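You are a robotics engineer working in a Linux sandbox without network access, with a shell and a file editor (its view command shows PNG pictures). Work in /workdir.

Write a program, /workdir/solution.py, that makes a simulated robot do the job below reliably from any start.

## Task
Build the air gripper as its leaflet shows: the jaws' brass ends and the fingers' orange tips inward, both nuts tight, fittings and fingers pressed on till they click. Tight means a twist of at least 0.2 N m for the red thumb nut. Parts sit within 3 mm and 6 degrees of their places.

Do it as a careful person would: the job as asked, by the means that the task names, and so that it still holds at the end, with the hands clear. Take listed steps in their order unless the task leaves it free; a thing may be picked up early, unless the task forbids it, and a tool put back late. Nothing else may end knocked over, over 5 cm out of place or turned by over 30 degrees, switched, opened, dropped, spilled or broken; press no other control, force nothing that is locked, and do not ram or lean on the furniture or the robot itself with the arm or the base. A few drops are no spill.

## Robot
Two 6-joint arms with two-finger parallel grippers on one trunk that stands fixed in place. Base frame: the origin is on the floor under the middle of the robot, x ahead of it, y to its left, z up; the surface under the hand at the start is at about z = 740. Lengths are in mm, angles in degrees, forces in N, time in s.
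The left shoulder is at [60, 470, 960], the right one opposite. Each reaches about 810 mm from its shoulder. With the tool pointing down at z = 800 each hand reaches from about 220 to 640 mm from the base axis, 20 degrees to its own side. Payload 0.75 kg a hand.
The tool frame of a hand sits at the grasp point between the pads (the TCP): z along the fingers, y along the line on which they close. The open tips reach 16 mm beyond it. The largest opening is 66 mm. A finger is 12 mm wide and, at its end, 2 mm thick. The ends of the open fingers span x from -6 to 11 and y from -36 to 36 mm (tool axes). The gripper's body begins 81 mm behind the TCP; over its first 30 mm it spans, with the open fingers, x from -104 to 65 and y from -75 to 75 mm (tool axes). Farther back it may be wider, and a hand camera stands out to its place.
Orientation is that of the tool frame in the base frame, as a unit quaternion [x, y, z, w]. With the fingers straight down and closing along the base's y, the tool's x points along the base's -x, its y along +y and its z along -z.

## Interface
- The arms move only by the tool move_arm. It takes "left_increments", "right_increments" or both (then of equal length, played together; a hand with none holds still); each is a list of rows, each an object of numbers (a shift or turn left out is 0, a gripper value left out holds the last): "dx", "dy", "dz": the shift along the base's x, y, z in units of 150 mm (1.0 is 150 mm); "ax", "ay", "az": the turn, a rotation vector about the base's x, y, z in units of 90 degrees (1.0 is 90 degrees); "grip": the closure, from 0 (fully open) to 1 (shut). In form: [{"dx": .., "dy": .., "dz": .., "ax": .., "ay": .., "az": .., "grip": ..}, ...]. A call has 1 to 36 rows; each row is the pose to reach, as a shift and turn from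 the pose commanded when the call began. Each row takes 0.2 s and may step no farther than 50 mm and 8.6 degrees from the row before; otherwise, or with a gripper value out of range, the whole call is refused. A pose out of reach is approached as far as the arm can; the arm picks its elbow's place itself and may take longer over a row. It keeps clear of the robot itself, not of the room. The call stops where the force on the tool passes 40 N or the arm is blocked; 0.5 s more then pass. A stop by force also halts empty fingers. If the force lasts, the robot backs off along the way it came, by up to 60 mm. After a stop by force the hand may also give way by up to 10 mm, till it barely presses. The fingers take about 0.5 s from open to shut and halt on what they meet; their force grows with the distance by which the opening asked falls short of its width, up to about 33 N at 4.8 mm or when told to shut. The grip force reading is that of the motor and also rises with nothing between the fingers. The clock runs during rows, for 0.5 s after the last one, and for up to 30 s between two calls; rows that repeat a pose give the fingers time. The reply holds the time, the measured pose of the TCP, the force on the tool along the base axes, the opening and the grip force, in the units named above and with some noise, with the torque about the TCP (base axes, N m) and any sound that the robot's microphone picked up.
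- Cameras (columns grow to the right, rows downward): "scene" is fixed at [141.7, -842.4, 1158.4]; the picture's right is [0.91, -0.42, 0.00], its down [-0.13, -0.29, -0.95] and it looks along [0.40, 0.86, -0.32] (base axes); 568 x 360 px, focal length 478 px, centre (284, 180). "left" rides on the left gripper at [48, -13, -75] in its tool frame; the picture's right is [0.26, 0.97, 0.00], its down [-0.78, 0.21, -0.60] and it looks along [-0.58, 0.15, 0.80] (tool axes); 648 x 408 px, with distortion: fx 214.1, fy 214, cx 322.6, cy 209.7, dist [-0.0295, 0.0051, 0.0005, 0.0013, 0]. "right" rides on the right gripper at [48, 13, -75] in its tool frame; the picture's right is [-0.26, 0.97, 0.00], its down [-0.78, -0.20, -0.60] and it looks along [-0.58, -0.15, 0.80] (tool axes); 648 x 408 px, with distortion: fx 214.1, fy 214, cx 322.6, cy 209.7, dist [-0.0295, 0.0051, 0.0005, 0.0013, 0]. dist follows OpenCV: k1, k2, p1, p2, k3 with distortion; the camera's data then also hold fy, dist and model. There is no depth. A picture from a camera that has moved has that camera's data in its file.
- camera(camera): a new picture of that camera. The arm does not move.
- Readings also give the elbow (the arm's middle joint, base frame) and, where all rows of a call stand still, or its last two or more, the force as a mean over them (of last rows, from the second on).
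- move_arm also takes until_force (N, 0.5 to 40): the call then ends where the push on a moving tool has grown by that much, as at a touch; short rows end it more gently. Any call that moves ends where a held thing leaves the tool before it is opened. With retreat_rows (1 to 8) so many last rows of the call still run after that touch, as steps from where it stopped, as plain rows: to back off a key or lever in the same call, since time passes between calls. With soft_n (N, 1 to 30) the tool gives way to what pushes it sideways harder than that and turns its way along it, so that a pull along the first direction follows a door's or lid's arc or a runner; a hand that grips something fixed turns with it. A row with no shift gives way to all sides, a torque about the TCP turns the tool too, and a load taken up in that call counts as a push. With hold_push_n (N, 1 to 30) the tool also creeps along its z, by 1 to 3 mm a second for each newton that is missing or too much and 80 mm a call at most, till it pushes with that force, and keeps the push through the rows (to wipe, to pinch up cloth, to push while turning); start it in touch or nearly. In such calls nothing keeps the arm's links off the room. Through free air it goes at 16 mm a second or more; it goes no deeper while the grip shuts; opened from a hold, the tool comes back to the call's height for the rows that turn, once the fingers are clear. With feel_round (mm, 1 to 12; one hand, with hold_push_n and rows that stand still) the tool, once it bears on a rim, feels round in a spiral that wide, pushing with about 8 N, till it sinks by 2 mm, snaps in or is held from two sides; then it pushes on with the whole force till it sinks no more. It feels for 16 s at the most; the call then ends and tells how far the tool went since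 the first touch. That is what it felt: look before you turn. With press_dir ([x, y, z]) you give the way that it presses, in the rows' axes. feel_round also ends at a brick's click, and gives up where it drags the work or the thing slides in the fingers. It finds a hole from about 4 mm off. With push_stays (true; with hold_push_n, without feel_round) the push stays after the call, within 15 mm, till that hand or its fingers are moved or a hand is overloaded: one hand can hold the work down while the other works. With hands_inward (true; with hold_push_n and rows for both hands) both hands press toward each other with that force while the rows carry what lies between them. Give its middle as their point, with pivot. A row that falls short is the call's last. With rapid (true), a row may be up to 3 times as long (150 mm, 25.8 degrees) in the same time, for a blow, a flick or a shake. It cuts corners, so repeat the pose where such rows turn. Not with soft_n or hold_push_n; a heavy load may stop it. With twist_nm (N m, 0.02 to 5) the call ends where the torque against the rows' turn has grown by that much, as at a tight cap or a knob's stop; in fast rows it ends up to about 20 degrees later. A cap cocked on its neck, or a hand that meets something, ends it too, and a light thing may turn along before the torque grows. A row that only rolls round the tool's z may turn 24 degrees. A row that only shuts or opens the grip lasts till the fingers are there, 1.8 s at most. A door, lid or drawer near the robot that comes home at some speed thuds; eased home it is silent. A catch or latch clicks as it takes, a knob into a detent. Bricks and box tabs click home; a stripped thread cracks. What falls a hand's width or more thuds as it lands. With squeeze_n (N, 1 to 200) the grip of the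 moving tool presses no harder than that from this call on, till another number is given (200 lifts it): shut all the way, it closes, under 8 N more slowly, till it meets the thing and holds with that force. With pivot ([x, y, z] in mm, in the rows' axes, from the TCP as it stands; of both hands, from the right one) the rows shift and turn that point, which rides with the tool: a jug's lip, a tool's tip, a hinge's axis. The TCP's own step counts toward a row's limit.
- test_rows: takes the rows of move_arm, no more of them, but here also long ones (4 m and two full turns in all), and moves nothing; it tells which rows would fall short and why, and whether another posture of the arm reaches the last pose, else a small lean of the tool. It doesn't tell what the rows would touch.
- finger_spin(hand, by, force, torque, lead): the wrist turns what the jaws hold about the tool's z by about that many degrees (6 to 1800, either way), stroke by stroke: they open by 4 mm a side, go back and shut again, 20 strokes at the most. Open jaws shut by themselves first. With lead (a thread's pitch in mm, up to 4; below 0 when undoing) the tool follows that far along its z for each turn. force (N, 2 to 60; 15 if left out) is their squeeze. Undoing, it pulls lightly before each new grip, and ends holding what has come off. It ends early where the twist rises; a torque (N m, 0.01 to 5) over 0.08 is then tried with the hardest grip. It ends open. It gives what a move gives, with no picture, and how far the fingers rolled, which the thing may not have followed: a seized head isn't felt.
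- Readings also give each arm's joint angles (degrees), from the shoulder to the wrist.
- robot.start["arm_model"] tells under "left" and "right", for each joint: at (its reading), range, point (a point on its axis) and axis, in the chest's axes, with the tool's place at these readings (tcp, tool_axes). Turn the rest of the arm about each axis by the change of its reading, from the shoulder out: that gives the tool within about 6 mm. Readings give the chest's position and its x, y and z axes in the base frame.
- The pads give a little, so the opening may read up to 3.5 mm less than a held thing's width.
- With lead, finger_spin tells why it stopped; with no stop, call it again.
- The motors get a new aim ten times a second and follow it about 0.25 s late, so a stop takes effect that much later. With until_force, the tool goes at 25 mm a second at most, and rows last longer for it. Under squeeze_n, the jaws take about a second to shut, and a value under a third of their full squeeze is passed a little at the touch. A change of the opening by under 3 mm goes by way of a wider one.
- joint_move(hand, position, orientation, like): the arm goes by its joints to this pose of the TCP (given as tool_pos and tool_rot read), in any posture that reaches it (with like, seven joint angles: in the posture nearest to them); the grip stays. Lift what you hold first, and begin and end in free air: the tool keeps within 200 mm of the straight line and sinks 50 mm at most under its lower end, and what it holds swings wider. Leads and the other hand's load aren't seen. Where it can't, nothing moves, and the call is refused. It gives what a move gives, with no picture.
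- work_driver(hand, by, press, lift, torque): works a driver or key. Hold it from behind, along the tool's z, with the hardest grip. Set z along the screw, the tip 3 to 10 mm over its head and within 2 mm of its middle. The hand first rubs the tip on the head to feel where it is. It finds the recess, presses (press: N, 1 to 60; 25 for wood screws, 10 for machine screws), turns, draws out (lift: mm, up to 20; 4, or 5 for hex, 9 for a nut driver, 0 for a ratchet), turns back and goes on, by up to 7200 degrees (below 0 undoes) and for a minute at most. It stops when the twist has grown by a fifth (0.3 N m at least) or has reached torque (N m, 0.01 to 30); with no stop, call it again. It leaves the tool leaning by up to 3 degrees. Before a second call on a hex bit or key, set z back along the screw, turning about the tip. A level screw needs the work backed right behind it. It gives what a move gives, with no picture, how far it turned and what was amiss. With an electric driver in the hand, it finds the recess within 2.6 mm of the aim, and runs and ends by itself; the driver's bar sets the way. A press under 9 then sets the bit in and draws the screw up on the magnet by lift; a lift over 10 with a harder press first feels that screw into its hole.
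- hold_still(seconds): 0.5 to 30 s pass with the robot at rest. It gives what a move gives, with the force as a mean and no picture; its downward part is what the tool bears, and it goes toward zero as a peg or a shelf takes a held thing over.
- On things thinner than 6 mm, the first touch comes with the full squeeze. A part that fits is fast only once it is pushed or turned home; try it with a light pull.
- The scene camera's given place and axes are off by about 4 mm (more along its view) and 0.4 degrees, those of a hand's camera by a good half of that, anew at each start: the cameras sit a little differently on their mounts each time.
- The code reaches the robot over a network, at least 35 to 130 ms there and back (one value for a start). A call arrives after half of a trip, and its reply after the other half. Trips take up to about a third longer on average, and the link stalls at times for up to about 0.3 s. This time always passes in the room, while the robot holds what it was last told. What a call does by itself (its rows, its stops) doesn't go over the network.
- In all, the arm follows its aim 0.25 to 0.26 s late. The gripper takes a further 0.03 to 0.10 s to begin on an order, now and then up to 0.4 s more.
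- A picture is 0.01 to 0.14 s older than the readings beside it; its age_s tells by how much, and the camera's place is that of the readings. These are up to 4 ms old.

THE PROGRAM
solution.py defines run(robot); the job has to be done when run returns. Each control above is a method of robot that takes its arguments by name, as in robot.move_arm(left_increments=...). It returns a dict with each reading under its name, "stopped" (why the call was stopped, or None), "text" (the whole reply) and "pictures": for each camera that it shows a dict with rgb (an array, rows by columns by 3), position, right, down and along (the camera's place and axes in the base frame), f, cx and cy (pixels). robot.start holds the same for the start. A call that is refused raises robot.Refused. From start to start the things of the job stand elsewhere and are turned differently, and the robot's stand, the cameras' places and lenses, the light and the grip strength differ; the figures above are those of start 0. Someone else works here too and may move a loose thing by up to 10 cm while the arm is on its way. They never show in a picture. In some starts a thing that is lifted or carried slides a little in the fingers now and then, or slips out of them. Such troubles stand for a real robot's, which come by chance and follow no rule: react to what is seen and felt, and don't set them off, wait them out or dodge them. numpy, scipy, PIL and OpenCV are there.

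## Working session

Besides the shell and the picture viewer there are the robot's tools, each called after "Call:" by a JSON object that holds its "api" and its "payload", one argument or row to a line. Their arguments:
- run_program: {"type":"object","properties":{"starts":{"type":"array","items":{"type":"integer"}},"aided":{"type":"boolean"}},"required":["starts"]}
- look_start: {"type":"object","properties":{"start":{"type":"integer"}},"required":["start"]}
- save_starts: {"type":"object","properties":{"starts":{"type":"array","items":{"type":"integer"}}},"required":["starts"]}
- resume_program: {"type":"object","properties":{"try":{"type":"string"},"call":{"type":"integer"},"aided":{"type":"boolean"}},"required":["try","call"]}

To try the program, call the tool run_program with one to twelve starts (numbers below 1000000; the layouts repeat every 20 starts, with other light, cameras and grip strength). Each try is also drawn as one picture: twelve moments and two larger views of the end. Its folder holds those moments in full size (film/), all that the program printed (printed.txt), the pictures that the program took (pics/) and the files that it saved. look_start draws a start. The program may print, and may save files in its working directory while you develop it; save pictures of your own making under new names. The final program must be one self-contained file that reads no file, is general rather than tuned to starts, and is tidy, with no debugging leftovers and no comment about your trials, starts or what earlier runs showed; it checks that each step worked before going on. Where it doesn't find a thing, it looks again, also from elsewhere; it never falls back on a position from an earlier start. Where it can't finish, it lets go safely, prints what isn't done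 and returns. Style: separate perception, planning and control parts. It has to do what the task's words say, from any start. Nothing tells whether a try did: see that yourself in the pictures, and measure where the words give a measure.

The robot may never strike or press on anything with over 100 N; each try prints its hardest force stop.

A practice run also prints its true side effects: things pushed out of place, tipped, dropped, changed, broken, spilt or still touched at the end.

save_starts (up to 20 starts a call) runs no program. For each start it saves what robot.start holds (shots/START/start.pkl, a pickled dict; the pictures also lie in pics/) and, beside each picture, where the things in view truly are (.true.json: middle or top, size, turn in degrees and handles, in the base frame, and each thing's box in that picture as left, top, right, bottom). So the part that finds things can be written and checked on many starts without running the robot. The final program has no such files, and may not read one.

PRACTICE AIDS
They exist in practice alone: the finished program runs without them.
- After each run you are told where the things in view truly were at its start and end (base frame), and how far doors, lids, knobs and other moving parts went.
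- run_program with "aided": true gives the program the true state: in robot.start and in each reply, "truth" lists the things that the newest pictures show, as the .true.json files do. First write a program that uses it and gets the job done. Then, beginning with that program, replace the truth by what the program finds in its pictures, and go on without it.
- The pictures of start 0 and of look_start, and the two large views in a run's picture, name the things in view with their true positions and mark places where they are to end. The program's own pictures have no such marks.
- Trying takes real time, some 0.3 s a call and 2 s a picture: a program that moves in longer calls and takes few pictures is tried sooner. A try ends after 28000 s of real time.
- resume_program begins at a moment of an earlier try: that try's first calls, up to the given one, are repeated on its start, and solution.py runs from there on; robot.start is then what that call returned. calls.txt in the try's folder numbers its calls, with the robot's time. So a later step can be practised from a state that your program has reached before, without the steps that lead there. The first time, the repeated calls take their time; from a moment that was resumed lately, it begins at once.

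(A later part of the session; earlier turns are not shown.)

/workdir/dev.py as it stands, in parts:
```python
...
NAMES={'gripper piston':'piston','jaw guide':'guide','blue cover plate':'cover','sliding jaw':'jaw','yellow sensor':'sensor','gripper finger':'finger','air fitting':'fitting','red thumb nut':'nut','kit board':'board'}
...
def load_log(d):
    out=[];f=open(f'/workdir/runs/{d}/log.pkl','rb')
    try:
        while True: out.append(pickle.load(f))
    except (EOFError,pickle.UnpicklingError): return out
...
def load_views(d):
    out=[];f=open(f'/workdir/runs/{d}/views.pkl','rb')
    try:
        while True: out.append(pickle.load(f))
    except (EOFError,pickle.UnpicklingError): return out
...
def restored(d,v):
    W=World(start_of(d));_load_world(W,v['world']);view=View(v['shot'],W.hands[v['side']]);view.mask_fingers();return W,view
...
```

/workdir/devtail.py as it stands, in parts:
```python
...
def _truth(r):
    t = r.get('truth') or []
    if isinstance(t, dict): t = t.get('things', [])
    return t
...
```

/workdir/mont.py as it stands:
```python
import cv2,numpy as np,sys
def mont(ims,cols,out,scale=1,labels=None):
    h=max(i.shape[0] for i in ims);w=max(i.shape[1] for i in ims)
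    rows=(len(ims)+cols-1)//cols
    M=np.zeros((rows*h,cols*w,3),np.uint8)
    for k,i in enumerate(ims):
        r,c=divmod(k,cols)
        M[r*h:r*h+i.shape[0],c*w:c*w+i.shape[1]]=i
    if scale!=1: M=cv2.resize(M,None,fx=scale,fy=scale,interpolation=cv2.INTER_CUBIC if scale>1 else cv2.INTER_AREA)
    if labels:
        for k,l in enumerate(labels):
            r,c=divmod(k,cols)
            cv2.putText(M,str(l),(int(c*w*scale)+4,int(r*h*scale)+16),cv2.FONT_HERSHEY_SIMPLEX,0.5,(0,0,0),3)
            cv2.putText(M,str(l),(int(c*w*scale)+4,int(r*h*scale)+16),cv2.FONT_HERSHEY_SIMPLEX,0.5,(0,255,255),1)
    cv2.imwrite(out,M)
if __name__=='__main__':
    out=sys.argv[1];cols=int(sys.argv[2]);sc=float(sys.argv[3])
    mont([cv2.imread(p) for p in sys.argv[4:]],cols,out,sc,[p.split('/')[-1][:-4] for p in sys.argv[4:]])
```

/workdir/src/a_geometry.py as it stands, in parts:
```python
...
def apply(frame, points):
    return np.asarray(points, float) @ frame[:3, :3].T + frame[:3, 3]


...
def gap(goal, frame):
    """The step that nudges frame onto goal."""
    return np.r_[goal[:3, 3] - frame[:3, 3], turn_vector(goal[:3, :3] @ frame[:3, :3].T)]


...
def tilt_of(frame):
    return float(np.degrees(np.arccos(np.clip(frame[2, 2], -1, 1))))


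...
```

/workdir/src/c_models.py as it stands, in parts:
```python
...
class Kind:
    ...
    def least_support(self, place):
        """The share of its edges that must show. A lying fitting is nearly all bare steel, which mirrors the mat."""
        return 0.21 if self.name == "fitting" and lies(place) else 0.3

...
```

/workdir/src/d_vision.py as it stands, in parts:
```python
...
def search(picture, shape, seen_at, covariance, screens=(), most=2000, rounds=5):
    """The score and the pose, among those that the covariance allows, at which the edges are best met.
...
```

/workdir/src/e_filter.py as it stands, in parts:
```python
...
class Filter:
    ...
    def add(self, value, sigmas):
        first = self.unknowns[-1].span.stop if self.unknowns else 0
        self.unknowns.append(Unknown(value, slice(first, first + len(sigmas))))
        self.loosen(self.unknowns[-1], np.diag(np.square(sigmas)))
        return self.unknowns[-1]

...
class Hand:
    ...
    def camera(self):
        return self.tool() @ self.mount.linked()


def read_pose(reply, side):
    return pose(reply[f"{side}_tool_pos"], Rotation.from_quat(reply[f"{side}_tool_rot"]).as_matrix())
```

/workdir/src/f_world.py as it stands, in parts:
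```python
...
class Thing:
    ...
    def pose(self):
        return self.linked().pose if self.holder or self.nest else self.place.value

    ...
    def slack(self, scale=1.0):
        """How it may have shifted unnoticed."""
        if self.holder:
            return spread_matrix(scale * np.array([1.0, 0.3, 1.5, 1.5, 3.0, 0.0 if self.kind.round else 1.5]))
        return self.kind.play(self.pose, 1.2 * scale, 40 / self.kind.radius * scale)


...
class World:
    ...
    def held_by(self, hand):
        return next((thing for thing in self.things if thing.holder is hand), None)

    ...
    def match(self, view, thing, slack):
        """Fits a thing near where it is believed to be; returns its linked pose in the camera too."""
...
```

View /workdir/runs/020_start209/film.png

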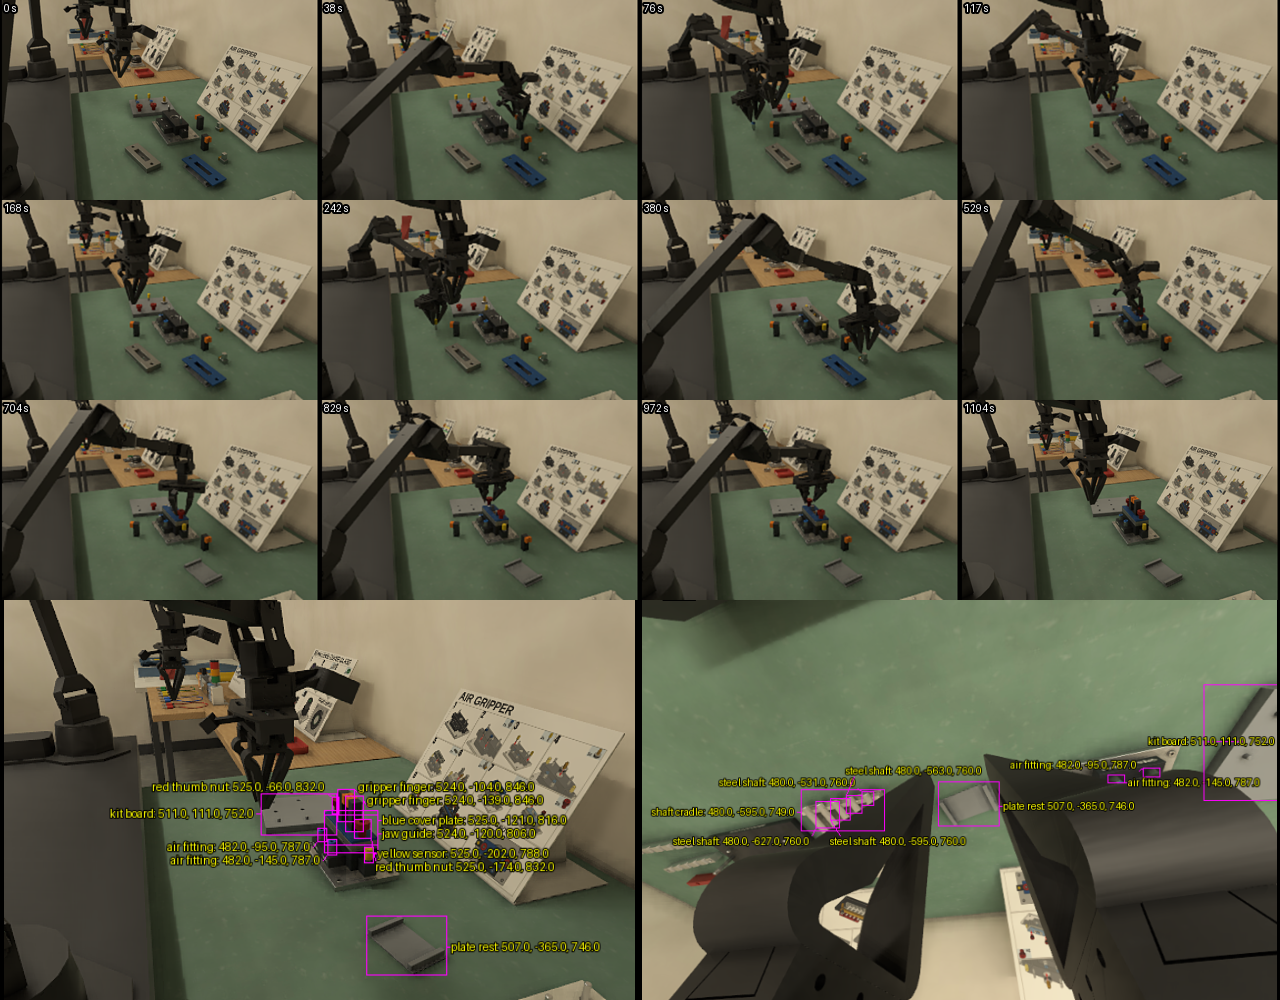

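```bash
cd /workdir && awk -F'[][ ]' '$2>=66 && $2<=135' runs/020_start208/notes.txt | grep -v " look " | cut -c1-130
```

```text
[66 131s] lined up [-1.4 -0.2  0.  -0.1  0.1  0.1]
[67 133s] at take, off [ 0.9  1.  -0.7  0.1  0.   0.4]
[68 134s] closed 11.6 32.3 [ 2.3  0.5  0.8 -0.2 -0.  -0.1]
[70 135s]    sight sensor(held) 0.65 
[70 135s] in hand [-2.8 -0.2 -0.2  0.2 -1.  -0. ]
[72 140s]    sight sensor(held) 0.65 
[72 140s] in hand [-2.9 -0.2 -0.   0.1 -0.9 -0. ]
[73 142s] lined up [-0.4 -0.2  1.1  0.3  0.1 -0. ]
[74 142s]    sight sensor(held) 0.63 
[74 142s] in hand [-2.9 -0.2  0.1  0.1 -0.9 -0. ]
[75 144s] lined up [ 1.1 -1.9 -1.3 -0.1  0.  -0.4]
[76 145s] lined up [-0.3  1.2 -0.4 -0.1 -0.   0.3]
[77 146s] sunk to 15.0 [ 0.1 -0.5 -1.3 -0.3  0.4 -0.2] [-5.6 -5.8  2.4]
[78 147s] sunk to 9.0 [-0.  -0.6 -1.6 -0.2  0.3 -0.2] [1.7 2.2 4.5]
[79 149s] sunk to 3.0 [-0.3 -0.9 -2.3 -0.3  0.3 -0.2] [2.9 0.6 5.1]
[80 150s] sunk to -3.0 [-0.6 -1.3 -7.1 -0.5  0.6 -0.6] [ 3.5  0.7 10.5]
[81 154s] STIRRED [-0.7 -1.4 -6.3 -0.4  0.5 -0.6] [ 5.6  5.  -1. ]
[81 154s] SETBACK in deliver the sensor catches on its way in
[83 157s] lined up [ 0.8  0.7  1.2  0.1 -0.   0.2]
[84 157s]    sight sensor(held) 0.58 
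[84 157s] in hand [-1.1 -0.1  0.7 -0.4  3.9 -0. ]
[85 159s] lined up [ 0.1 -0.8 -0.  -0.1 -0.2  0.1]
[86 161s] sunk to 15.0 [ 0.5 -0.3 -2.4 -0.2 -0.1  0. ] [0.9 0.  4.9]
[87 162s] sunk to 9.0 [ 0.2 -0.1 -3.4 -0.3  0.1 -0.1] [1.1 2.4 3.7]
[88 166s] STIRRED [-0.1 -0.8 -2.2 -0.1  0.7 -0.7] [12.2 10.4 -2.9]
[89 167s] sunk to 3.0 [-0.5 -1.2 -7.8 -0.6  0.7 -0.7] [ 0.4  0.2 10. ]
[90 171s] STIRRED [-0.9 -1.8 -6.  -0.5  1.1 -1. ] [14.1 12.5 -1.2]
[90 171s] SETBACK in deliver the sensor catches on its way in
[92 173s] lined up [-0.7 -0.  -0.7 -0.1  0.1 -0. ]
[93 173s]    sight sensor(held) 0.57 
[93 173s] in hand [-1.1 -0.1  0.4 -0.3  3.4 -0. ]
[94 175s] lined up [-0.7  1.9  1.3  0.3 -0.1  0.4]
[95 176s] lined up [-0.3 -0.8 -0.3 -0.2 -0.  -0.3]
[96 177s] sunk to 15.0 [-0.2 -1.  -1.5 -0.3  0.4 -0. ] [4.8 5.  2.7]
[97 178s] sunk to 9.0 [-0.  -1.  -3.7 -0.3  0.5  0. ] [2.  1.7 2.6]
[98 182s] STIRRED [-0.1 -0.3 -2.1  0.1  0.3 -0.3] [14.1 10.3 -2. ]
[99 183s] sunk to 3.0 [-0.6 -1.  -7.5 -0.5  0.5  0.1] [-6.2 -4.1  7.6]
[100 187s] STIRRED [-0.9 -1.7 -5.6 -0.3  0.9 -0.4] [12.7 10.7 -2.2]
[100 187s] SETBACK in deliver the sensor catches on its way in
[103 195s]    sight sensor(held) 0.34 
[103 195s] in hand [-1.1 -0.   0.2 -0.2  3.1 -0. ]
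[104 199s] down, off [-0.7 -1.8 -0.2 -0.   0.4 -0.4] [-0.6  0.6  7.9]
[106 203s] PLAN sensor right lean -24  yaw -135 seat 39
[108 209s]    sight sensor 0.58 
[109 211s] lined up [-0.8  1.5  0.3 -0.   0.1 -0.1]
[110 213s] at take, off [ 0.2 -0.4 -0.1 -0.   0.1 -0. ]
[111 214s] closed 11.6 32.4 [ 0.2 -0.9  0.1 -0.1  0.1  0. ]
[113 216s]    sight sensor(held) 0.69 
[113 216s] in hand [ 0.4 -0.  -0.   0.1  0.7  0. ]
[115 224s]    sight sensor(held) 0.49 
[115 224s] in hand [ 0.3 -0.1 -0.1  0.1  0.7  0. ]
[116 226s] lined up [-0.2 -0.3  0.3  0.2 -0.1  0. ]
[117 226s]    sight sensor(held) 0.43 
[117 226s] in hand [ 0.2 -0.1 -0.1  0.2  0.5  0. ]
[118 228s] lined up [ 0.7 -0.1 -1.  -0.4  0.1 -0. ]
[119 230s] sunk to 15.0 [-1.  -0.  -3.1 -0.   0.4  0.2] [-11.   -8.9   4.5]
[120 231s] sunk to 9.0 [-1.2 -0.9 -8.6 -0.5  0.2  0.3] [-2.3 -2.4 11.2]
[121 235s] STIRRED [ 0.3 -2.2 -1.4 -0.4  0.5 -0.2] [17.2 14.5 -1.7]
[122 236s] sunk to 3.0 [ 0.2 -2.1 -4.4 -0.7  0.4  0.1] [-2.5 -0.6  4.2]
[123 240s] STIRRED [ 0.1 -1.9 -3.3 -0.4  0.3 -0.1] [13.  10.7 -2.3]
[123 240s] SETBACK in deliver the sensor catches on its way in
[125 242s] lined up [ 0.6  0.7 -0.1 -0.1 -0.3 -0.1]
[126 242s]    sight sensor(held) 0.63 
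[126 242s] in hand [ 0.2 -0.2 -0.2  0.2  0.3  0.1]
[127 244s] lined up [ 0.6  0.3  1.  -0.  -0.2 -0.1]
[128 246s] sunk to 15.0 [ 0.3 -1.3 -2.7 -0.3  0.   0. ] [2.2 1.4 4.4]
[129 247s] sunk to 9.0 [ 0.6 -1.8 -3.5 -0.4  0.1  0.1] [1.8 2.1 3.4]
[130 251s] STIRRED [ 0.9 -1.  -0.6 -0.2  0.4 -0. ] [ 1.4  1.5 -4.2]
[131 252s] sunk to 3.0 [ 0.4 -0.9 -2.2 -0.4  0.1  0.2] [0.3 1.3 2.7]
[132 253s] sunk to -3.0 [ 0.5 -0.9 -2.2 -0.3  0.1  0.3] [1.6 2.3 3.3]
[135 256s] rise sensor 0.56 [ 0.4 -0.1  1.1 -0.   0.5 -0. ]
[135 256s] SEATED sensor 1.1
[135 256s] PLAN sensor left lean 5  yaw 134 (array([330., -50.]), 0) 6
```

```bash
cd /workdir && awk -F'[][ ]' '$2>=215 && $2<=272' runs/020_start206/notes.txt | grep -v " look " | cut -c1-130; cat vw2.py; cat vw.py
```

```text
[215 463s] PLAN jaw right lean 4  yaw 180 seat 10
[217 470s]    sight jaw 0.38 
[218 473s] lined up [ 1.  -0.3  0.2 -0.1 -0.2  0.2]
[219 474s] at take, off [-0.2  0.6  0.2 -0.   0.  -0.1]
[220 476s] closed 11.0 33.3 [-0.8  1.8  1.5  0.2  0.2  0. ]
[222 477s]    sight jaw(held) 0.40 
[222 477s] in hand [ -7.4  -0.3   1.   -0.8 -10.7   0.7]
[224 483s]    sight jaw(held) MISS 
[224 483s] in hand [ -7.4  -0.3   1.   -0.7 -10.7   0.7]
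[225 486s] lined up [-0.6  0.4 -2.8  0.1 -0.1 -0.2]
[226 486s]    sight jaw(held) MISS 
[226 486s] in hand [ -7.4  -0.3   1.   -0.7 -10.7   0.7]
[227 488s] lined up [ 0.1 -1.2 -5.4 -0.1  0.1 -0.2]
[228 490s] sunk to 7.0 [-0.6 -0.5 -0.4 -0.4  0.4  0. ] [ 9.9  7.9 12.7]
[229 491s] sunk to 2.0 [-0.6 -2.2 -4.3 -0.6  0.8 -0.1] [-2.4 -1.7 10.9]
[230 495s] STIRRED [-0.3 -3.7 -3.9 -0.7  0.8  0.1] [15.1 12.4  4.4]
[230 495s] SETBACK in deliver the jaw catches on its way in
[232 498s] lined up [ 0.2  0.5  1.3  0.2 -0.1  0.1]
[233 498s]    sight jaw(held) 0.30 
[233 498s] in hand [-7.4 -0.3  1.8 -1.  -9.7  1.5]
[234 500s] lined up [ 0.1 -1.8 -0.6 -0.  -0.2 -0.1]
[235 501s] lined up [-0.4  0.8 -0.5 -0.   0.5 -0.2]
[236 502s] sunk to 7.0 [-0.4  0.2 -1.7 -0.2  0.1  0.2] [-10.4  -8.2   2.8]
[237 504s] sunk to 2.0 [-0.   0.7 -4.5 -0.4  0.1  0.2] [ 6.7  5.1 10.8]
[238 508s] STIRRED [-0.1 -2.4 -3.6 -0.6  0.2  0.2] [14.9 11.7  0.2]
[238 508s] SETBACK in deliver the jaw catches on its way in
[240 510s] lined up [-1.2  0.7 -1.   0.5  0.2 -0.1]
[241 510s]    sight jaw(held) 0.32 
[241 510s] in hand [-7.4 -0.2  2.3 -1.  -9.2  1.4]
[242 512s] lined up [ 1.3 -1.4 -0.4 -0.2 -0.3  0.1]
[243 513s] lined up [-0.1 -0.1  0.2 -0.1  0.4 -0. ]
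[244 514s] sunk to 7.0 [ 0.7  1.9 -0.7 -0.1 -0.   0.1] [1.3 0.9 2.8]
[245 516s] sunk to 2.0 [-0.1  1.3 -4.1 -0.2  0.1  0.1] [4.  3.5 9. ]
[246 520s] STIRRED [-0.1 -1.3 -3.7 -0.6  0.4 -0. ] [9.4 7.3 0.5]
[246 520s] SETBACK in deliver the jaw catches on its way in
[249 526s]    sight jaw(held) 0.38 
[249 526s] in hand [-7.6 -0.3  2.8 -1.1 -8.6  1.3]
[250 529s] down, off [ 0.5  0.2  1.6 -0.3 -0.3  0.2] [1.1 1.9 2.8]
[252 532s] PLAN jaw right lean 4  yaw -150 seat 8
[254 534s]    sight jaw 0.41 
[255 537s] lined up [-0.9  0.1 -0.4 -0.1  0.2 -0.2]
[256 539s] at take, off [ 1.7  1.9  1.1  0.4 -0.3 -0.1]
[257 540s] closed 10.9 33.2 [ 1.8  1.5  1.5  0.3 -0.2 -0.1]
[259 541s]    sight jaw(held) MISS 
[259 541s] in hand [-2.7  0.  -1.5 -0.  -0.4 -0. ]
[261 546s]    sight jaw(held) 0.34 
[261 546s] in hand [-3.3  0.2 -1.8 -0.3 -0.7  0.1]
[262 549s] lined up [-0.6  1.3 -0.7  0.3 -0.  -0.1]
[263 549s]    sight jaw(held) 0.31 
[263 549s] in hand [-3.4  0.2 -1.8 -0.2 -0.7  0.1]
[264 551s] lined up [ 0.5 -0.4  0.4 -0.3  0.   0. ]
[265 552s] sunk to 7.0 [ 0.7 -0.  -0.1  0.1 -0.1  0.1] [2.3 1.1 2.8]
[266 553s] sunk to 2.0 [ 0.7 -0.  -0.4  0.1 -0.1  0. ] [1.8 1.4 2.4]
[267 554s] sunk to -3.0 [ 0.5  0.2 -2.9  0.1  0.1 -0.3] [-1.1 -1.4  7.1]
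[270 557s] rise jaw 0.35 [-0.1  0.2 -1.   0.2 -0.1  0.1]
[270 557s] SEATED jaw -1.0
[270 557s] PLAN cover right lean 8  yaw -113 seat 23
[272 562s]    sight cover 0.48 
"""vw2.py run scale half-box calls... : like vw, but after fitting the held thing"""
from dev import *
run,scale,box=sys.argv[1],float(sys.argv[2]),int(sys.argv[3]);calls=list(map(int,sys.argv[4:]));ims=[];lab=[]
for v in load_views(run):
    if v['call'] in calls:
        W,view=restored(run,v);t=W.held_by(view.hand)
        for k in range(2):
            back=inverse(view.hand.camera().pose)
            ims.append(draw(view.picture,[(t.kind.shape,back@t.pose)],scale,box,masked=False,focus=apply(back@t.pose,t.kind.middle)));lab.append(v['call'])
            if k: break
            for sc in (1,4):
                seen,m=W.match(view,t,t.slack(sc));print(v['call'],sc,round(m.support,2),round(m.expected),gap(view.hand.mount.value@m.pose,t.place.value))
            W.observe(view,t,WIDE_SEARCH)
mont(ims,max(1,min(len(ims),int(1500//ims[0].shape[1]))),'v/a.png',labels=lab)
"""vw.py run scale half-box calls... : overlay of the believed world on the pictures"""
from dev import *
run,scale,box=sys.argv[1],float(sys.argv[2]),int(sys.argv[3]);calls=list(map(int,sys.argv[4:]));ims=[];lab=[]
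for v in load_views(run):
    if v['call'] in calls or -v['call'] in calls:
        W,view=restored(run,v);back=inverse(view.hand.camera().pose)
        items=[(t.kind.shape,back@t.pose) for t in W.known() if t.kind.shape.rows] if v['call'] in calls else []
        ims.append(draw(view.picture,items,scale,box or None,masked=False,focus=apply(inverse(view.hand.mount.value),(0,0,35))));lab.append(v['call'])
mont(ims,max(1,min(len(ims),int(1500//ims[0].shape[1]))),'v/a.png',labels=lab)
```

```bash
cd /workdir && cat > t29.py <<'E'
import re,glob,sys,numpy as np
for f in sorted(sum((glob.glob(f'runs/{p}*/notes.txt') for p in sys.argv[1:]),[])):
    plan=None;seq=[];ih=''
    def flush(end):
        global seq
        if any('S' in s for s in seq) : print(f[5:17],plan,ih,' '.join(seq),end)
        seq=[]
    for l in open(f):
        m=re.search(r'PLAN (\w+) \w+ lean (\S+)',l)
        if m: plan=m.group(1)+' '+m.group(2)
        m=re.search(r'in hand \[(.*?)\]',l)
        if m: v=np.array(m.group(1).split(),float);ih='ih(%.0f,%.0f,%.0f°)'%(v[0],v[2],v[4])
        m=re.search(r'sunk to (\S+) \[(.*?)\]',l)
        if m: h=float(m.group(1));v=np.array(m.group(2).split(),float);seq.append('%.0f:%.1f'%(h,h-v[2]))
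        m=re.search(r'STIRRED \[(.*?)\]',l)
        if m: v=np.array(m.group(1).split(),float);seq.append('S%.1f(%.1f,%.1f)'%(h-v[2],-v[0],-v[1]))
        if 'SETBACK' in l: flush('FAIL')
        if 'SEATED' in l: flush('ok')
E
python3 t29.py 018 019 020; python3 vw2.py 020_start206 3 70 222 224 226 233
```

```text
018_start33/ fitting 0 ih(5,-4,6°) 6:12.7 S7.1(2.5,1.4) 2:4.6 -3:3.6 S3.1(1.9,1.1) FAIL
018_start33/ sensor 28 ih(-4,-0,-2°) 15:19.3 S20.3(1.6,2.2) FAIL
018_start33/ sensor 28 ih(-4,-0,-2°) 15:19.6 S14.4(0.6,0.9) 9:8.0 3:4.5 -3:0.7 ok
018_start39/ sensor 20 ih(2,1,-0°) 15:15.3 9:13.2 S9.3(-0.1,0.8) 3:4.7 -3:0.2 ok
018_start39/ guide 4 ih(-0,1,-0°) 25:28.4 S23.3(0.5,0.7) 19:14.2 14:11.8 8:9.9 3:6.0 S1.9(-0.3,0.7) -3:-0.4 ok
018_start41/ fitting 0 ih(1,0,0°) 6:10.2 S5.2(0.3,0.3) 2:2.1 -3:1.0 ok
018_start41/ guide 0 ih(-0,-0,-2°) 25:26.7 19:23.3 S23.9(0.2,0.6) FAIL
019_start44/ guide 4 ih(1,-0,-0°) 25:22.5 19:21.3 14:15.0 8:12.4 S8.7(0.1,-1.0) 3:1.3 -3:1.2 ok
019_start47/ fitting 24 ih(-6,-2,-2°) 6:9.9 S8.0(1.1,0.1) 2:4.5 -3:1.4 FAIL
019_start47/ fitting 24 ih(-5,-1,-1°) 6:9.3 S7.1(1.9,0.9) 2:4.0 -3:0.6 FAIL
019_start49/ fitting 0 ih(0,-0,-0°) 6:10.1 S7.6(0.8,0.1) 2:2.2 -3:1.0 ok
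019_start49/ fitting 0 ih(1,0,0°) 6:9.7 S6.9(1.4,0.2) 2:1.8 -3:0.0 ok
019_start49/ sensor 20 ih(-1,-0,-1°) 15:13.0 9:12.4 S10.1(-0.3,-0.6) 3:3.9 -3:1.6 ok
019_start49/ jaw 12 ih(0,-1,-0°) 7:10.9 S10.2(0.8,1.0) 2:1.0 -3:0.3 ok
019_start49/ jaw 0 ih(2,-1,-0°) 7:10.5 S9.9(1.2,3.0) 2:4.2 -3:0.3 ok
019_start53/ sensor 28 ih(-1,1,-1°) 15:18.1 9:12.5 S9.3(-0.2,1.0) 3:4.4 -3:0.6 ok
019_start53/ sensor 0 ih(1,0,-0°) 15:17.7 9:11.5 3:6.5 S6.7(-0.0,0.5) FAIL
019_start53/ piston 4 ih(0,-1,0°) 8:11.9 S7.9(-0.1,-0.4) 2:0.4 -3:-0.2 ok
019_start55/ fitting 24 ih(-4,-2,-1°) 6:8.7 2:8.3 S3.0(1.7,1.1) -3:0.7 ok
019_start55/ sensor 20 ih(1,1,-0°) 15:15.0 9:11.0 3:8.5 S8.5(-0.3,0.6) FAIL
019_start56/ fitting 0 ih(2,1,0°) 6:9.6 S8.1(0.8,-0.0) 2:1.5 -3:0.1 ok
019_start56/ guide 0 ih(-1,-1,-0°) 25:26.8 19:19.2 14:16.7 8:12.8 S12.3(0.1,-0.6) FAIL
020_start201 fitting 0 ih(2,-1,2°) 6:10.2 S5.5(-0.0,0.2) 2:2.3 -3:0.8 ok
020_start201 guide 0 ih(-0,-1,-1°) 25:28.7 S26.6(0.7,0.6) 19:20.2 14:15.5 8:13.2 S9.0(-0.5,0.1) 3:7.4 S3.0(-0.4,-0.0) -3:1.1 ok
020_start202 sensor 20 ih(-2,-1,-0°) 15:16.9 9:10.3 3:4.1 -3:3.3 S2.9(0.8,1.6) ok
020_start202 piston 4 ih(-1,-3,-0°) 8:7.6 2:6.2 S3.7(0.2,-0.2) -3:1.0 ok
020_start202 guide 4 ih(1,-0,0°) 25:24.1 19:19.6 14:14.2 8:11.3 3:6.3 S2.6(-0.4,-0.4) -3:1.3 ok
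020_start206 fitting 0 ih(-0,-1,-0°) 6:9.2 S5.8(0.0,-0.1) 2:1.9 -3:0.2 ok
020_start206 sensor 28 ih(2,1,1°) 15:19.2 S14.8(-0.3,0.9) 9:11.3 3:5.9 -3:0.4 ok
020_start206 sensor 0 ih(1,2,4°) 15:17.3 9:16.7 S9.0(0.4,-0.3) 3:4.4 -3:1.8 ok
020_start206 jaw 4 ih(-7,1,-11°) 7:7.4 2:6.3 S5.9(0.3,3.7) FAIL
020_start206 jaw 4 ih(-7,2,-10°) 7:8.7 2:6.5 S5.6(0.1,2.4) FAIL
020_start206 jaw 4 ih(-7,2,-9°) 7:7.7 2:6.1 S5.7(0.1,1.3) FAIL
020_start206 cover 8 ih(-1,1,0°) 14:17.2 S14.2(0.5,0.2) 8:8.3 3:3.7 -3:0.8 ok
020_start206 finger 16 ih(-1,0,-0°) 8:12.2 S6.8(0.3,-0.2) 2:-0.3 -3:-0.5 ok
020_start207 fitting 24 ih(-3,1,-1°) 6:9.4 S5.7(-0.1,-0.2) 2:3.5 -3:0.5 ok
020_start207 finger 12 ih(-0,0,-0°) 8:12.6 S12.6(1.4,-0.4) FAIL
020_start207 finger 12 ih(-0,0,-0°) 8:11.4 S11.1(0.6,2.2) 2:6.8 S6.3(0.3,1.9) FAIL
020_start207 finger 12 ih(-0,0,-0°) 8:10.8 2:6.8 S5.7(0.8,0.7) -3:0.0 ok
020_start208 fitting 20 ih(-0,-0,-1°) 6:9.4 S6.8(0.8,-0.0) 2:4.6 -3:1.4 ok
020_start208 sensor 20 ih(-3,0,-1°) 15:16.3 9:10.6 3:5.3 -3:4.1 S3.3(0.7,1.4) FAIL
020_start208 sensor 20 ih(-1,1,4°) 15:17.4 9:12.4 S11.2(0.1,0.8) 3:10.8 S9.0(0.9,1.8) FAIL
020_start208 sensor 20 ih(-1,0,3°) 15:16.5 9:12.7 S11.1(0.1,0.3) 3:10.5 S8.6(0.9,1.7) FAIL
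020_start208 sensor -24 ih(0,-0,0°) 15:18.1 9:17.6 S10.4(-0.3,2.2) 3:7.4 S6.3(-0.1,1.9) FAIL
020_start208 sensor -24 ih(0,-0,0°) 15:17.7 9:12.5 S9.6(-0.9,1.0) 3:5.2 -3:-0.8 ok
020_start208 finger 0 ih(1,-0,2°) 8:11.2 S10.9(0.7,1.0) 2:6.7 S7.3(0.9,1.3) FAIL
020_start209 fitting 0 ih(-0,-1,0°) 6:9.6 S6.5(-0.4,0.1) 2:1.7 -3:0.4 ok
020_start209 piston 4 ih(-5,-3,-2°) 8:11.2 S6.8(0.4,0.4) 2:3.0 -3:-3.1 ok
020_start210 sensor 28 ih(-0,1,0°) 15:20.1 S16.9(0.5,1.0) 9:11.0 3:6.1 -3:0.8 ok
020_start210 guide 4 ih(-0,-0,-0°) 25:26.9 19:21.0 14:16.3 8:11.4 S9.0(0.2,-0.3) 3:3.3 -3:0.5 ok
020_start213 fitting 0 ih(-1,0,0°) 6:9.1 2:4.7 S4.3(1.1,-0.6) -3:0.8 ok
020_start213 piston 4 ih(-2,-0,-0°) 8:12.0 S8.3(0.6,-0.1) 2:4.1 -3:-1.1 ok
020_start213 cover 8 ih(0,-1,0°) 14:16.0 8:7.8 3:3.6 -3:3.1 S3.1(0.7,0.4) FAIL
020_start213 cover 8 ih(0,-1,0°) 14:14.7 8:9.5 3:3.6 -3:3.3 S3.8(0.7,0.4) FAIL
222 1 0.29 35 [-0.5  0.3 -0.8  0.  -0.6  0. ]
222 4 0.4 32 [ -8.4  -0.4   2.8  -0.7 -11.1   0.7]
224 1 0.2 33 [ 0.1  0.1  0.3  0.5 -0.5  0. ]
224 4 0.16 50 [  1.3  -1.2  -3.7 -10.9  -1.1  -0.2]
226 1 0.27 28 [ 0.2  0.4  0.2  0.6 -0.   0.2]
226 4 0.27 32 [ 2.5  0.4 -6.4  2.6 -4.1  0.1]
233 1 0.29 26 [ 0.6 -0.  -0.3  0.3  1.1  1.4]
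233 4 0.3 28 [-0.8 -0.3  3.8  0.8  4.2  2.4]
```

View /workdir/v/a.png

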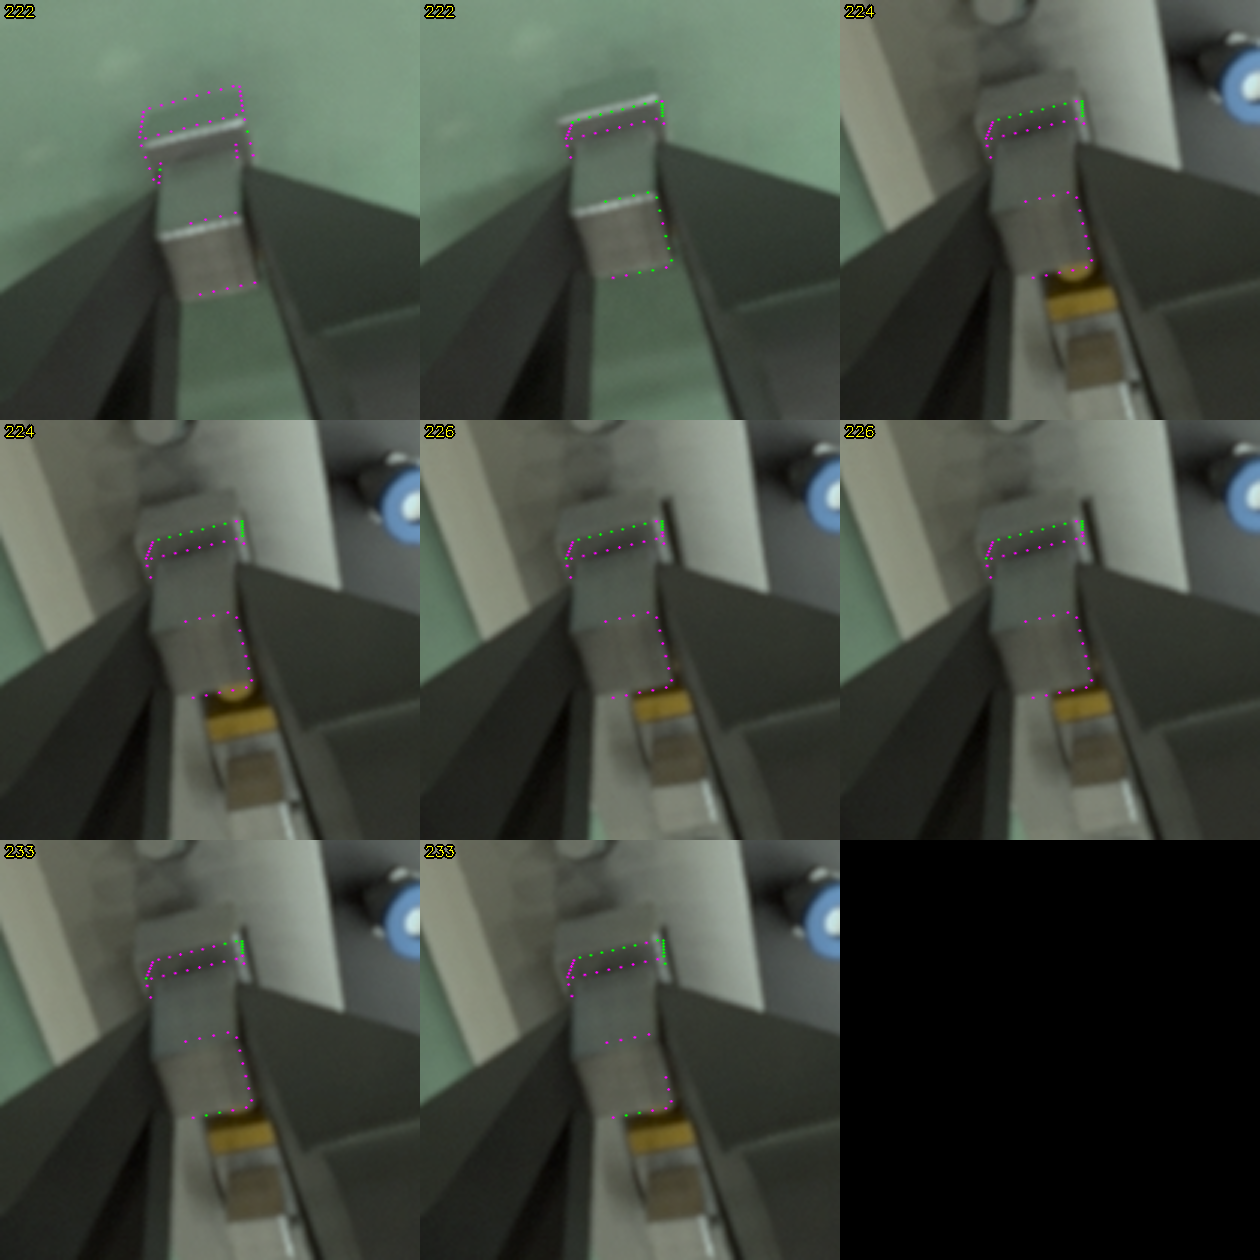

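```bash
cd /workdir && cat > t30.py <<'E'
from dev import *
for run in sorted(os.path.basename(d) for p in sys.argv[1:] for d in glob.glob(f'runs/{p}*')):
    calls=set()
    for l in open(f'runs/{run}/notes.txt'):
        m=re.match(r'\[(\d+) .*sight (\w+)\(held\)',l)
        if m: calls.add(int(m.group(1)))
    for v in load_views(run):
        if v['call'] in calls:
            W,view=restored(run,v);t=W.held_by(view.hand)
            if t is None: continue
            r=[W.match(view,t,t.slack(sc))[1] for sc in (1,4)];ls=t.kind.least_support(t.pose)
            g=[gap(view.hand.mount.value@m.pose,t.place.value) for m in r]
            wide=r[1].support>=ls and (r[0].support<ls or r[1].support-r[0].support>0.135)
            if wide or max(r[0].support,r[1].support)<ls:
                tr=[x['tilt'] for x in v['truth'] if NAMES.get(x['name'])==t.kind.name and np.linalg.norm(apply(t.pose,t.kind.middle)-x['centre'])<22]
                print(run,v['call'],t.kind.name,'WIDE' if wide else 'miss','%.2f %.2f'%(r[0].support,r[1].support),g[0][[0,2,4]],g[1][[0,2,4]],'tilt prior %.0f wide %.0f true'%(tilt_of(t.pose),tilt_of(view.hand.camera().pose@r[1].pose)),tr,flush=True)
E
(timeout 560 python3 t30.py 018 019 > /tmp/a.txt &  timeout 560 python3 t30.py 020 > /tmp/b.txt; wait); cat /tmp/a.txt /tmp/b.txt
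```

```text
019_start47 285 jaw miss 0.27 0.27 [-0.5  0.6 -1.8] [-0.7  0.8 -2.1] tilt prior 3 wide 4 true [3]
019_start47 299 jaw miss 0.25 0.13 [ 0.1 -0.1  0.7] [-1.8 -1.8 -9. ] tilt prior 0 wide 9 true [1]
019_start56 158 piston WIDE 0.41 0.55 [-3.7  2.4 -0.4] [-1.7  5.1 12.8] tilt prior 0 wide 12 true [0]
020_start202 139 piston WIDE 0.46 0.60 [-2.3 -1.1 -1.6] [-0.4 -2.7 -0.4] tilt prior 0 wide 1 true []
020_start206 222 jaw WIDE 0.29 0.40 [-0.5 -0.8 -0.6] [ -8.4   2.8 -11.1] tilt prior 0 wide 12 true []
020_start206 224 jaw miss 0.20 0.16 [ 0.1  0.3 -0.5] [ 1.3 -3.7 -1.1] tilt prior 2 wide 12 true []
020_start206 226 jaw miss 0.27 0.27 [ 0.2  0.2 -0. ] [ 2.5 -6.4 -4.1] tilt prior 0 wide 5 true []
020_start206 233 jaw WIDE 0.29 0.30 [ 0.6 -0.3  1.1] [-0.8  3.8  4.2] tilt prior 0 wide 4 true []
020_start206 241 jaw WIDE 0.28 0.32 [0.1 0.5 0.8] [-0.6  3.   3.2] tilt prior 1 wide 5 true []
020_start206 259 jaw miss 0.25 0.29 [-0.9 -0.1 -1.1] [ -7.9   0.6 -12.8] tilt prior 0 wide 13 true []
020_start207 236 jaw WIDE 0.16 0.54 [-0.1  1.8  1.7] [0.  1.6 1.9] tilt prior 2 wide 1 true []
```

```bash
cd /workdir && cat > t31.py <<'E'
from dev import *
# true motion of the held thing in the tool's frame between calls in free air
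for run in sorted(os.path.basename(d) for p in sys.argv[1:] for d in glob.glob(f'runs/{p}*')):
    try: L=load_log(run)[1:]
    except Exception: continue
    last={}
    for l in L:
        if len(l)<4: break
        n,kw,r,c=l
        side='left' if 'left_increments' in kw else 'right'
        rows=kw.get(side+'_increments')
        if not rows: continue
        if rows[-1].get('grip',0)<0.99: last.pop(side,None);continue
        T=read_pose(r,side);tr=[t for t in _truth(r) if t['name'] in NAMES and t['name']!='kit board']
        if not tr: continue
        t=min(tr,key=lambda t:np.linalg.norm(t['centre']-apply(T,(3,0,20)))) if side not in last else min([t for t in tr if t['name']==last[side][0]] or tr,key=lambda t:np.linalg.norm(t['centre']-apply(T,(3,0,20))))
        dz=t['centre'][2]-T[2,3]
        if side in last and t['name']==last[side][0]:
            _,dz0,tilt0,w0,T0=last[side]
            rose=T[2,3]-T0[2,3]
            if (dz-dz0<-2.9 or abs(t['tilt']-tilt0)>5 and abs(tilt_of(T)-tilt_of(T0))<3 or abs(r[side+'_grip_width']-w0)>2) and 'nut' not in t['name'] or r.get('heard')=='thud':
                print(run,c,side,t['name'],'dz %.1f->%.1f'%(dz0,dz),'tilt',tilt0,t['tilt'],'tool lean %.0f->%.0f'%(180-tilt_of(T0),180-tilt_of(T)),'w',w0,r[side+'_grip_width'],'moved',gap(T,T0)[:3].round(),r.get('heard') or '')
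        last[side]=(t['name'],dz,t['tilt'],r[side+'_grip_width'],T)
E
python3 t31.py 012 013 014 015 018 019 | cut -c1-170
```

```text
Traceback (most recent call last):
  File "/workdir/t31.py", line 14, in <module>
    T=read_pose(r,side);tr=[t for t in _truth(r) if t['name'] in NAMES and t['name']!='kit board']
                                       ^^^^^^
NameError: name '_truth' is not defined
```

```bash
cd /workdir && sed -i "1s/.*/exec(open('\/workdir\/dev.py').read())/" t31.py && python3 t31.py 012 013 014 015 018 019 | cut -c1-170
```

```text
012_start4 45 right gripper piston dz -14.1->-13.5 tilt 7 1 tool lean 1->1 w 10.6 10.6 moved [  1.   1. -17.] 
013_start4 151 right sliding jaw dz -91.6->-95.6 tilt 0 0 tool lean 0->0 w 0.1 0.1 moved [2. 1. 4.] 
013_start4 160 right sliding jaw dz -90.8->-97.3 tilt 0 0 tool lean 1->1 w 0.1 0.1 moved [ 2. -0.  6.] 
015_start119 239 right sliding jaw dz -18.3->-21.6 tilt 1 2 tool lean 56->59 w 11.2 11.2 moved [-341.   29.   16.] 
018_start33 69 right air fitting dz -15.9->-14.7 tilt 5 11 tool lean 8->9 w 12.1 12.3 moved [ 6.  2. -0.] 
018_start33 203 right sliding jaw dz -18.4->-40.6 tilt 0 0 tool lean 15->15 w 11.2 0.2 moved [ 1.  1. 22.] 
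019_start47 34 right gripper finger dz -22.7->-36.0 tilt 0 2 tool lean 27->36 w 29.5 29.5 moved [-360. -109.   22.] 
019_start47 82 right air fitting dz -11.6->-20.3 tilt 1 2 tool lean 21->28 w 12.1 12.1 moved [-184.  -80.  -20.] 
019_start47 314 right blue cover plate dz -11.5->-16.0 tilt 1 4 tool lean 6->13 w 47.1 47.1 moved [ 16. 203.  72.] 
019_start47 563 right gripper finger dz -22.8->-28.0 tilt 0 1 tool lean 9->15 w 18.0 18.0 moved [236. 170.  87.] 
019_start47 581 right gripper finger dz -23.2->-37.3 tilt 0 2 tool lean 26->35 w 29.6 29.6 moved [-280.   28.   14.] 
019_start47 593 right gripper finger dz -23.2->-26.4 tilt 1 2 tool lean 1->9 w 18.1 18.1 moved [135. 102.  82.] 
019_start49 566 right gripper finger dz -22.9->-26.1 tilt 1 3 tool lean 4->6 w 17.9 17.9 moved [142. -44.  80.] 
019_start56 221 right sliding jaw dz -17.2->-23.2 tilt 0 4 tool lean 9->16 w 11.1 11.1 moved [-107.  247.   74.] 
```

```bash
cd /workdir && sed -n 95,248p src/d_vision.py
```

```text
        inside = ((pixels > 3) & (pixels < self.size - 4)).all(-1)
        spots = np.clip(np.round(pixels).astype(int), 0, self.size - 1)
        return inside & (self.free[spots[..., 1], spots[..., 0]] > 0)

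    def likeness(self, stuffs, pixels):
        """How well the pixels (m, n, 2) look like the n stuffs; a negative stuff means any other."""
        spots = np.clip(np.round(pixels).astype(int), 0, self.size - 1)
        value = self.stuffs[np.abs(stuffs), spots[..., 1], spots[..., 0]]
        telling = ~np.isin(-stuffs, (STUFFS.index("steel"), STUFFS.index("dim")))
        return np.where(stuffs >= 0, 0.1 + 0.9 * value, 1 - 0.7 * value * telling)

    def sides_agree(self, edges, pixels, offsets):
        inner, outer = (np.max([self.likeness(stuffs, pixels + sign * offset * edges.normal) for offset in offsets], 0)
                        for sign, stuffs in ((-1, edges.inner), (1, edges.outer)))
        return inner * outer

    def edge_strength(self, edges, pixels, blur):
        """Coarse evidence, from 0 to 1, for the edges at the pixels (m, n, 2)."""
        if blur not in self.slopes:
            smooth = cv2.GaussianBlur(self.rgb, (0, 0), blur)
            scale = blur / (smooth.mean(2, keepdims=True) + 30)
            dy, dx = (np.gradient(smooth, axis=axis) * scale for axis in (0, 1))
            self.slopes[blur] = np.dstack([(dx * dx).sum(2), 2 * (dx * dy).sum(2), (dy * dy).sum(2)])
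        nx, ny = edges.normal[..., 0], edges.normal[..., 1]
        slope = np.sqrt((sample(self.slopes[blur], pixels) * np.stack([nx * nx, nx * ny, ny * ny], -1)).sum(-1).clip(0))
        return slope / (slope + 0.12) * self.sides_agree(edges, pixels, [1.8 + 0.45 * blur])

    def edge_peaks(self, edges, reach):
        """Offsets along each edge's normal, within reach, at which there is an edge, and their scores."""
        steps = np.arange(-reach - 1.5, reach + 1.51, 0.5)
        lines = edges.pixel + steps[:, None, None] * edges.normal
        along = edges.normal[:, ::-1] * (1, -1)
        profile = sum(sample(self.rgb, lines + shift * along, cv2.INTER_CUBIC) for shift in (-0.8, 0, 0.8)) / 3
        slope = np.linalg.norm(ndimage.gaussian_filter1d(profile, 1.1, axis=0, order=1), axis=-1) * 2
        before, here, after = slope[1:-3], slope[2:-2], slope[3:-1]
        peak = (here > before) & (here >= after)
        offsets = steps[2:-2, None] + np.where(peak, 0.25 * (before - after) / np.minimum(before + after - 2 * here, -1e-6), 0)
        contrast = here / (profile[2:-2].mean(-1) + 30)
        scores = contrast ** 2 / (contrast ** 2 + 0.07 ** 2) * (0.6 + 0.4 * contrast / (contrast + 0.3))
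        return offsets, scores * peak * self.sides_agree(edges, lines[2:-2], (1.6, 2.8)) * self.is_free(lines[2:-2])


class Edges:
    """The edge samples of a shape that a picture should show, for a pose of the shape in the camera's frame."""

    def __init__(self, picture, shape, seen_at, screens=(), most=700):
        eye = inverse(seen_at)[:3, 3]
        index, inward, inner, outer = shape.facing(eye)
        table = shape.table[index]
        points = apply(seen_at, table[:, :3])
        keep = picture.is_free(picture.project(points)) & (points[:, 2] > 20)
        for other, other_at in screens:
            back = inverse(other_at)
            keep[keep] = ~other.hides(apply(back, points[keep]), back[:3, 3])
        self.share = keep.sum() / max(len(keep), 1)
        keep = np.flatnonzero(keep)
        stride = len(keep) // most + 1
        keep = keep[::stride]
        self.local, self.inner, self.outer = table[keep, :3], inner[keep], outer[keep]
        points = points[keep]
        slopes = picture.pixel_slopes(points) @ seen_at[:3, :3]
        along = np.einsum("nij,nj->ni", slopes, table[keep, 3:6])
        normal = unit(along[:, ::-1] * (1, -1))
        into = (np.einsum("nij,nj->ni", slopes, inward[keep]) * normal).sum(1)
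        self.normal = normal * np.where(into > 0, -1, 1)[:, None]
        self.pixel = picture.project(points)
        self.weight = np.minimum(np.linalg.norm(along, axis=1) * table[keep, 6] * stride / 3, 1)
        crease = (self.outer >= 0) & ((table[keep, 8:11] * table[keep, 15:18]).sum(1) < 0.9)
        self.weight *= np.where(crease, 0.5, 1.0)

    def __len__(self):
        return len(self.local)

    def motion(self, picture, seen_at):
        """How far each edge lies from its first place, along its normal, and how that grows with a step."""
        points = apply(seen_at, self.local)
        slope = np.einsum("ni,nij->nj", self.normal, picture.pixel_slopes(points))
        lever = np.radians(np.cross(points - seen_at[:3, 3], slope))
        return ((picture.project(points) - self.pixel) * self.normal).sum(1), np.c_[slope, lever]


def search(picture, shape, seen_at, covariance, screens=(), most=2000, rounds=5):
    """The score and the pose, among those that the covariance allows, at which the edges are best met.

    Each round searches a finer grid round the best pose of the round before.
    """
    edges = Edges(picture, shape, seen_at, screens, most=220)
    if len(edges) < 6:
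        return 0.0, seen_at
    root = np.linalg.cholesky(covariance + 1e-6 * np.eye(6))
    motion = edges.motion(picture, seen_at)[1] @ root
    values, vectors = np.linalg.eigh(motion.T @ motion / len(edges))
    pixels_per_sigma = np.sqrt(2 * values.clip(1e-9))
    spacing = 1.5
    while np.prod(2 * (2.6 * pixels_per_sigma // spacing) + 1) > most:
        spacing *= 1.15
    counts = 2.6 * pixels_per_sigma // spacing
    grid = np.array(list(itertools.product(*(np.arange(-n, n + 1) for n in counts)))) * spacing / pixels_per_sigma
    grid = grid[(grid ** 2).sum(1) < 10]
    directions = root @ vectors
    steps = grid @ directions.T
    rotations = Rotation.from_rotvec(steps[:, 3:], degrees=True).as_matrix() @ seen_at[:3, :3]
    pixels = picture.project(edges.local @ rotations.transpose(0, 2, 1) + (seen_at[:3, 3] + steps[:, :3])[:, None])
    blur = 1.1 * 1.5 ** min(round(np.log(spacing / 1.5) / np.log(1.5)), 7)
    strength = np.where(picture.is_free(pixels), picture.edge_strength(edges, pixels, blur), 0.12)
    scores = strength @ edges.weight / (edges.weight.sum() + 2) * (1 - 0.012 * (grid ** 2).sum(1))
    best = nudged(seen_at, steps[scores.argmax()])
    if spacing < 2 or rounds == 1:
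        return scores.max(), best
    narrow = directions * np.minimum(0.45 * spacing / pixels_per_sigma, 1)
    return search(picture, shape, best, narrow @ narrow.T, screens, most, rounds - 1)


class Match:
    """A shape's pose in the camera's frame, refined from a start on the picture's edges under a prior.

    support is the share of the expected edges that were found, share is how much of the shape is in view.
    """

    def __init__(self, picture, shape, prior, covariance, start, screens=(), reaches=(3, 2, 1.5), noise=0.8):
        self.pose, self.support, self.expected, self.share = start, 0.0, 0.0, 0.0
        stiffness = np.linalg.inv(covariance + 1e-6 * np.eye(6))
        for reach in reaches:
            edges = Edges(picture, shape, self.pose, screens)
            if len(edges) < 6:
                self.support = 0.0
                return
            offsets, scores = picture.edge_peaks(edges, reach)
            for width in (0.7 * reach, 0.5 * reach, 0.4 * reach):
                moved, rows = edges.motion(picture, self.pose)
                merits = scores * np.exp(-0.5 * ((offsets - moved) / width) ** 2)
                chosen = merits.argmax(0), np.arange(len(edges))
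                weight = merits[chosen] * edges.weight
                self.information = (rows.T * weight) @ rows / noise ** 2
                pull = rows.T @ (weight * (offsets[chosen] - moved)) / noise ** 2
                step = np.linalg.solve(self.information + stiffness, pull + stiffness @ gap(prior, self.pose))
                self.pose = nudged(self.pose, step)
            self.pull = pull - self.information @ step
            self.expected, self.share = edges.weight.sum(), edges.share
            self.support = weight.sum() / (self.expected + 1)
        self.covariance = np.linalg.inv(self.information + stiffness)
        self.floor = self.model_error(picture, apply(self.pose, edges.local), weight + 1e-6)

    def model_error(self, picture, points, weight):
        """The covariance of what blur and the shape's own errors add, however many edges are seen."""
        middle = weight @ points / weight.sum()
        radius = np.sqrt(weight @ ((points - middle) ** 2).sum(1) / weight.sum()) + 1
        distance = np.linalg.norm(middle)
        error = 0.1 + 0.15 * distance / picture.focal[0]
        floor = np.zeros((6, 6))
        floor[:3, :3] = error ** 2 * (np.eye(3) + np.outer(middle, middle) / radius ** 2)
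        floor[3:, 3:] = (0.3 + np.degrees(1.5 * error / radius)) ** 2 * np.eye(3)
        carry = carry_over(self.pose[:3, 3] - middle)
        return carry @ floor @ carry.T
```

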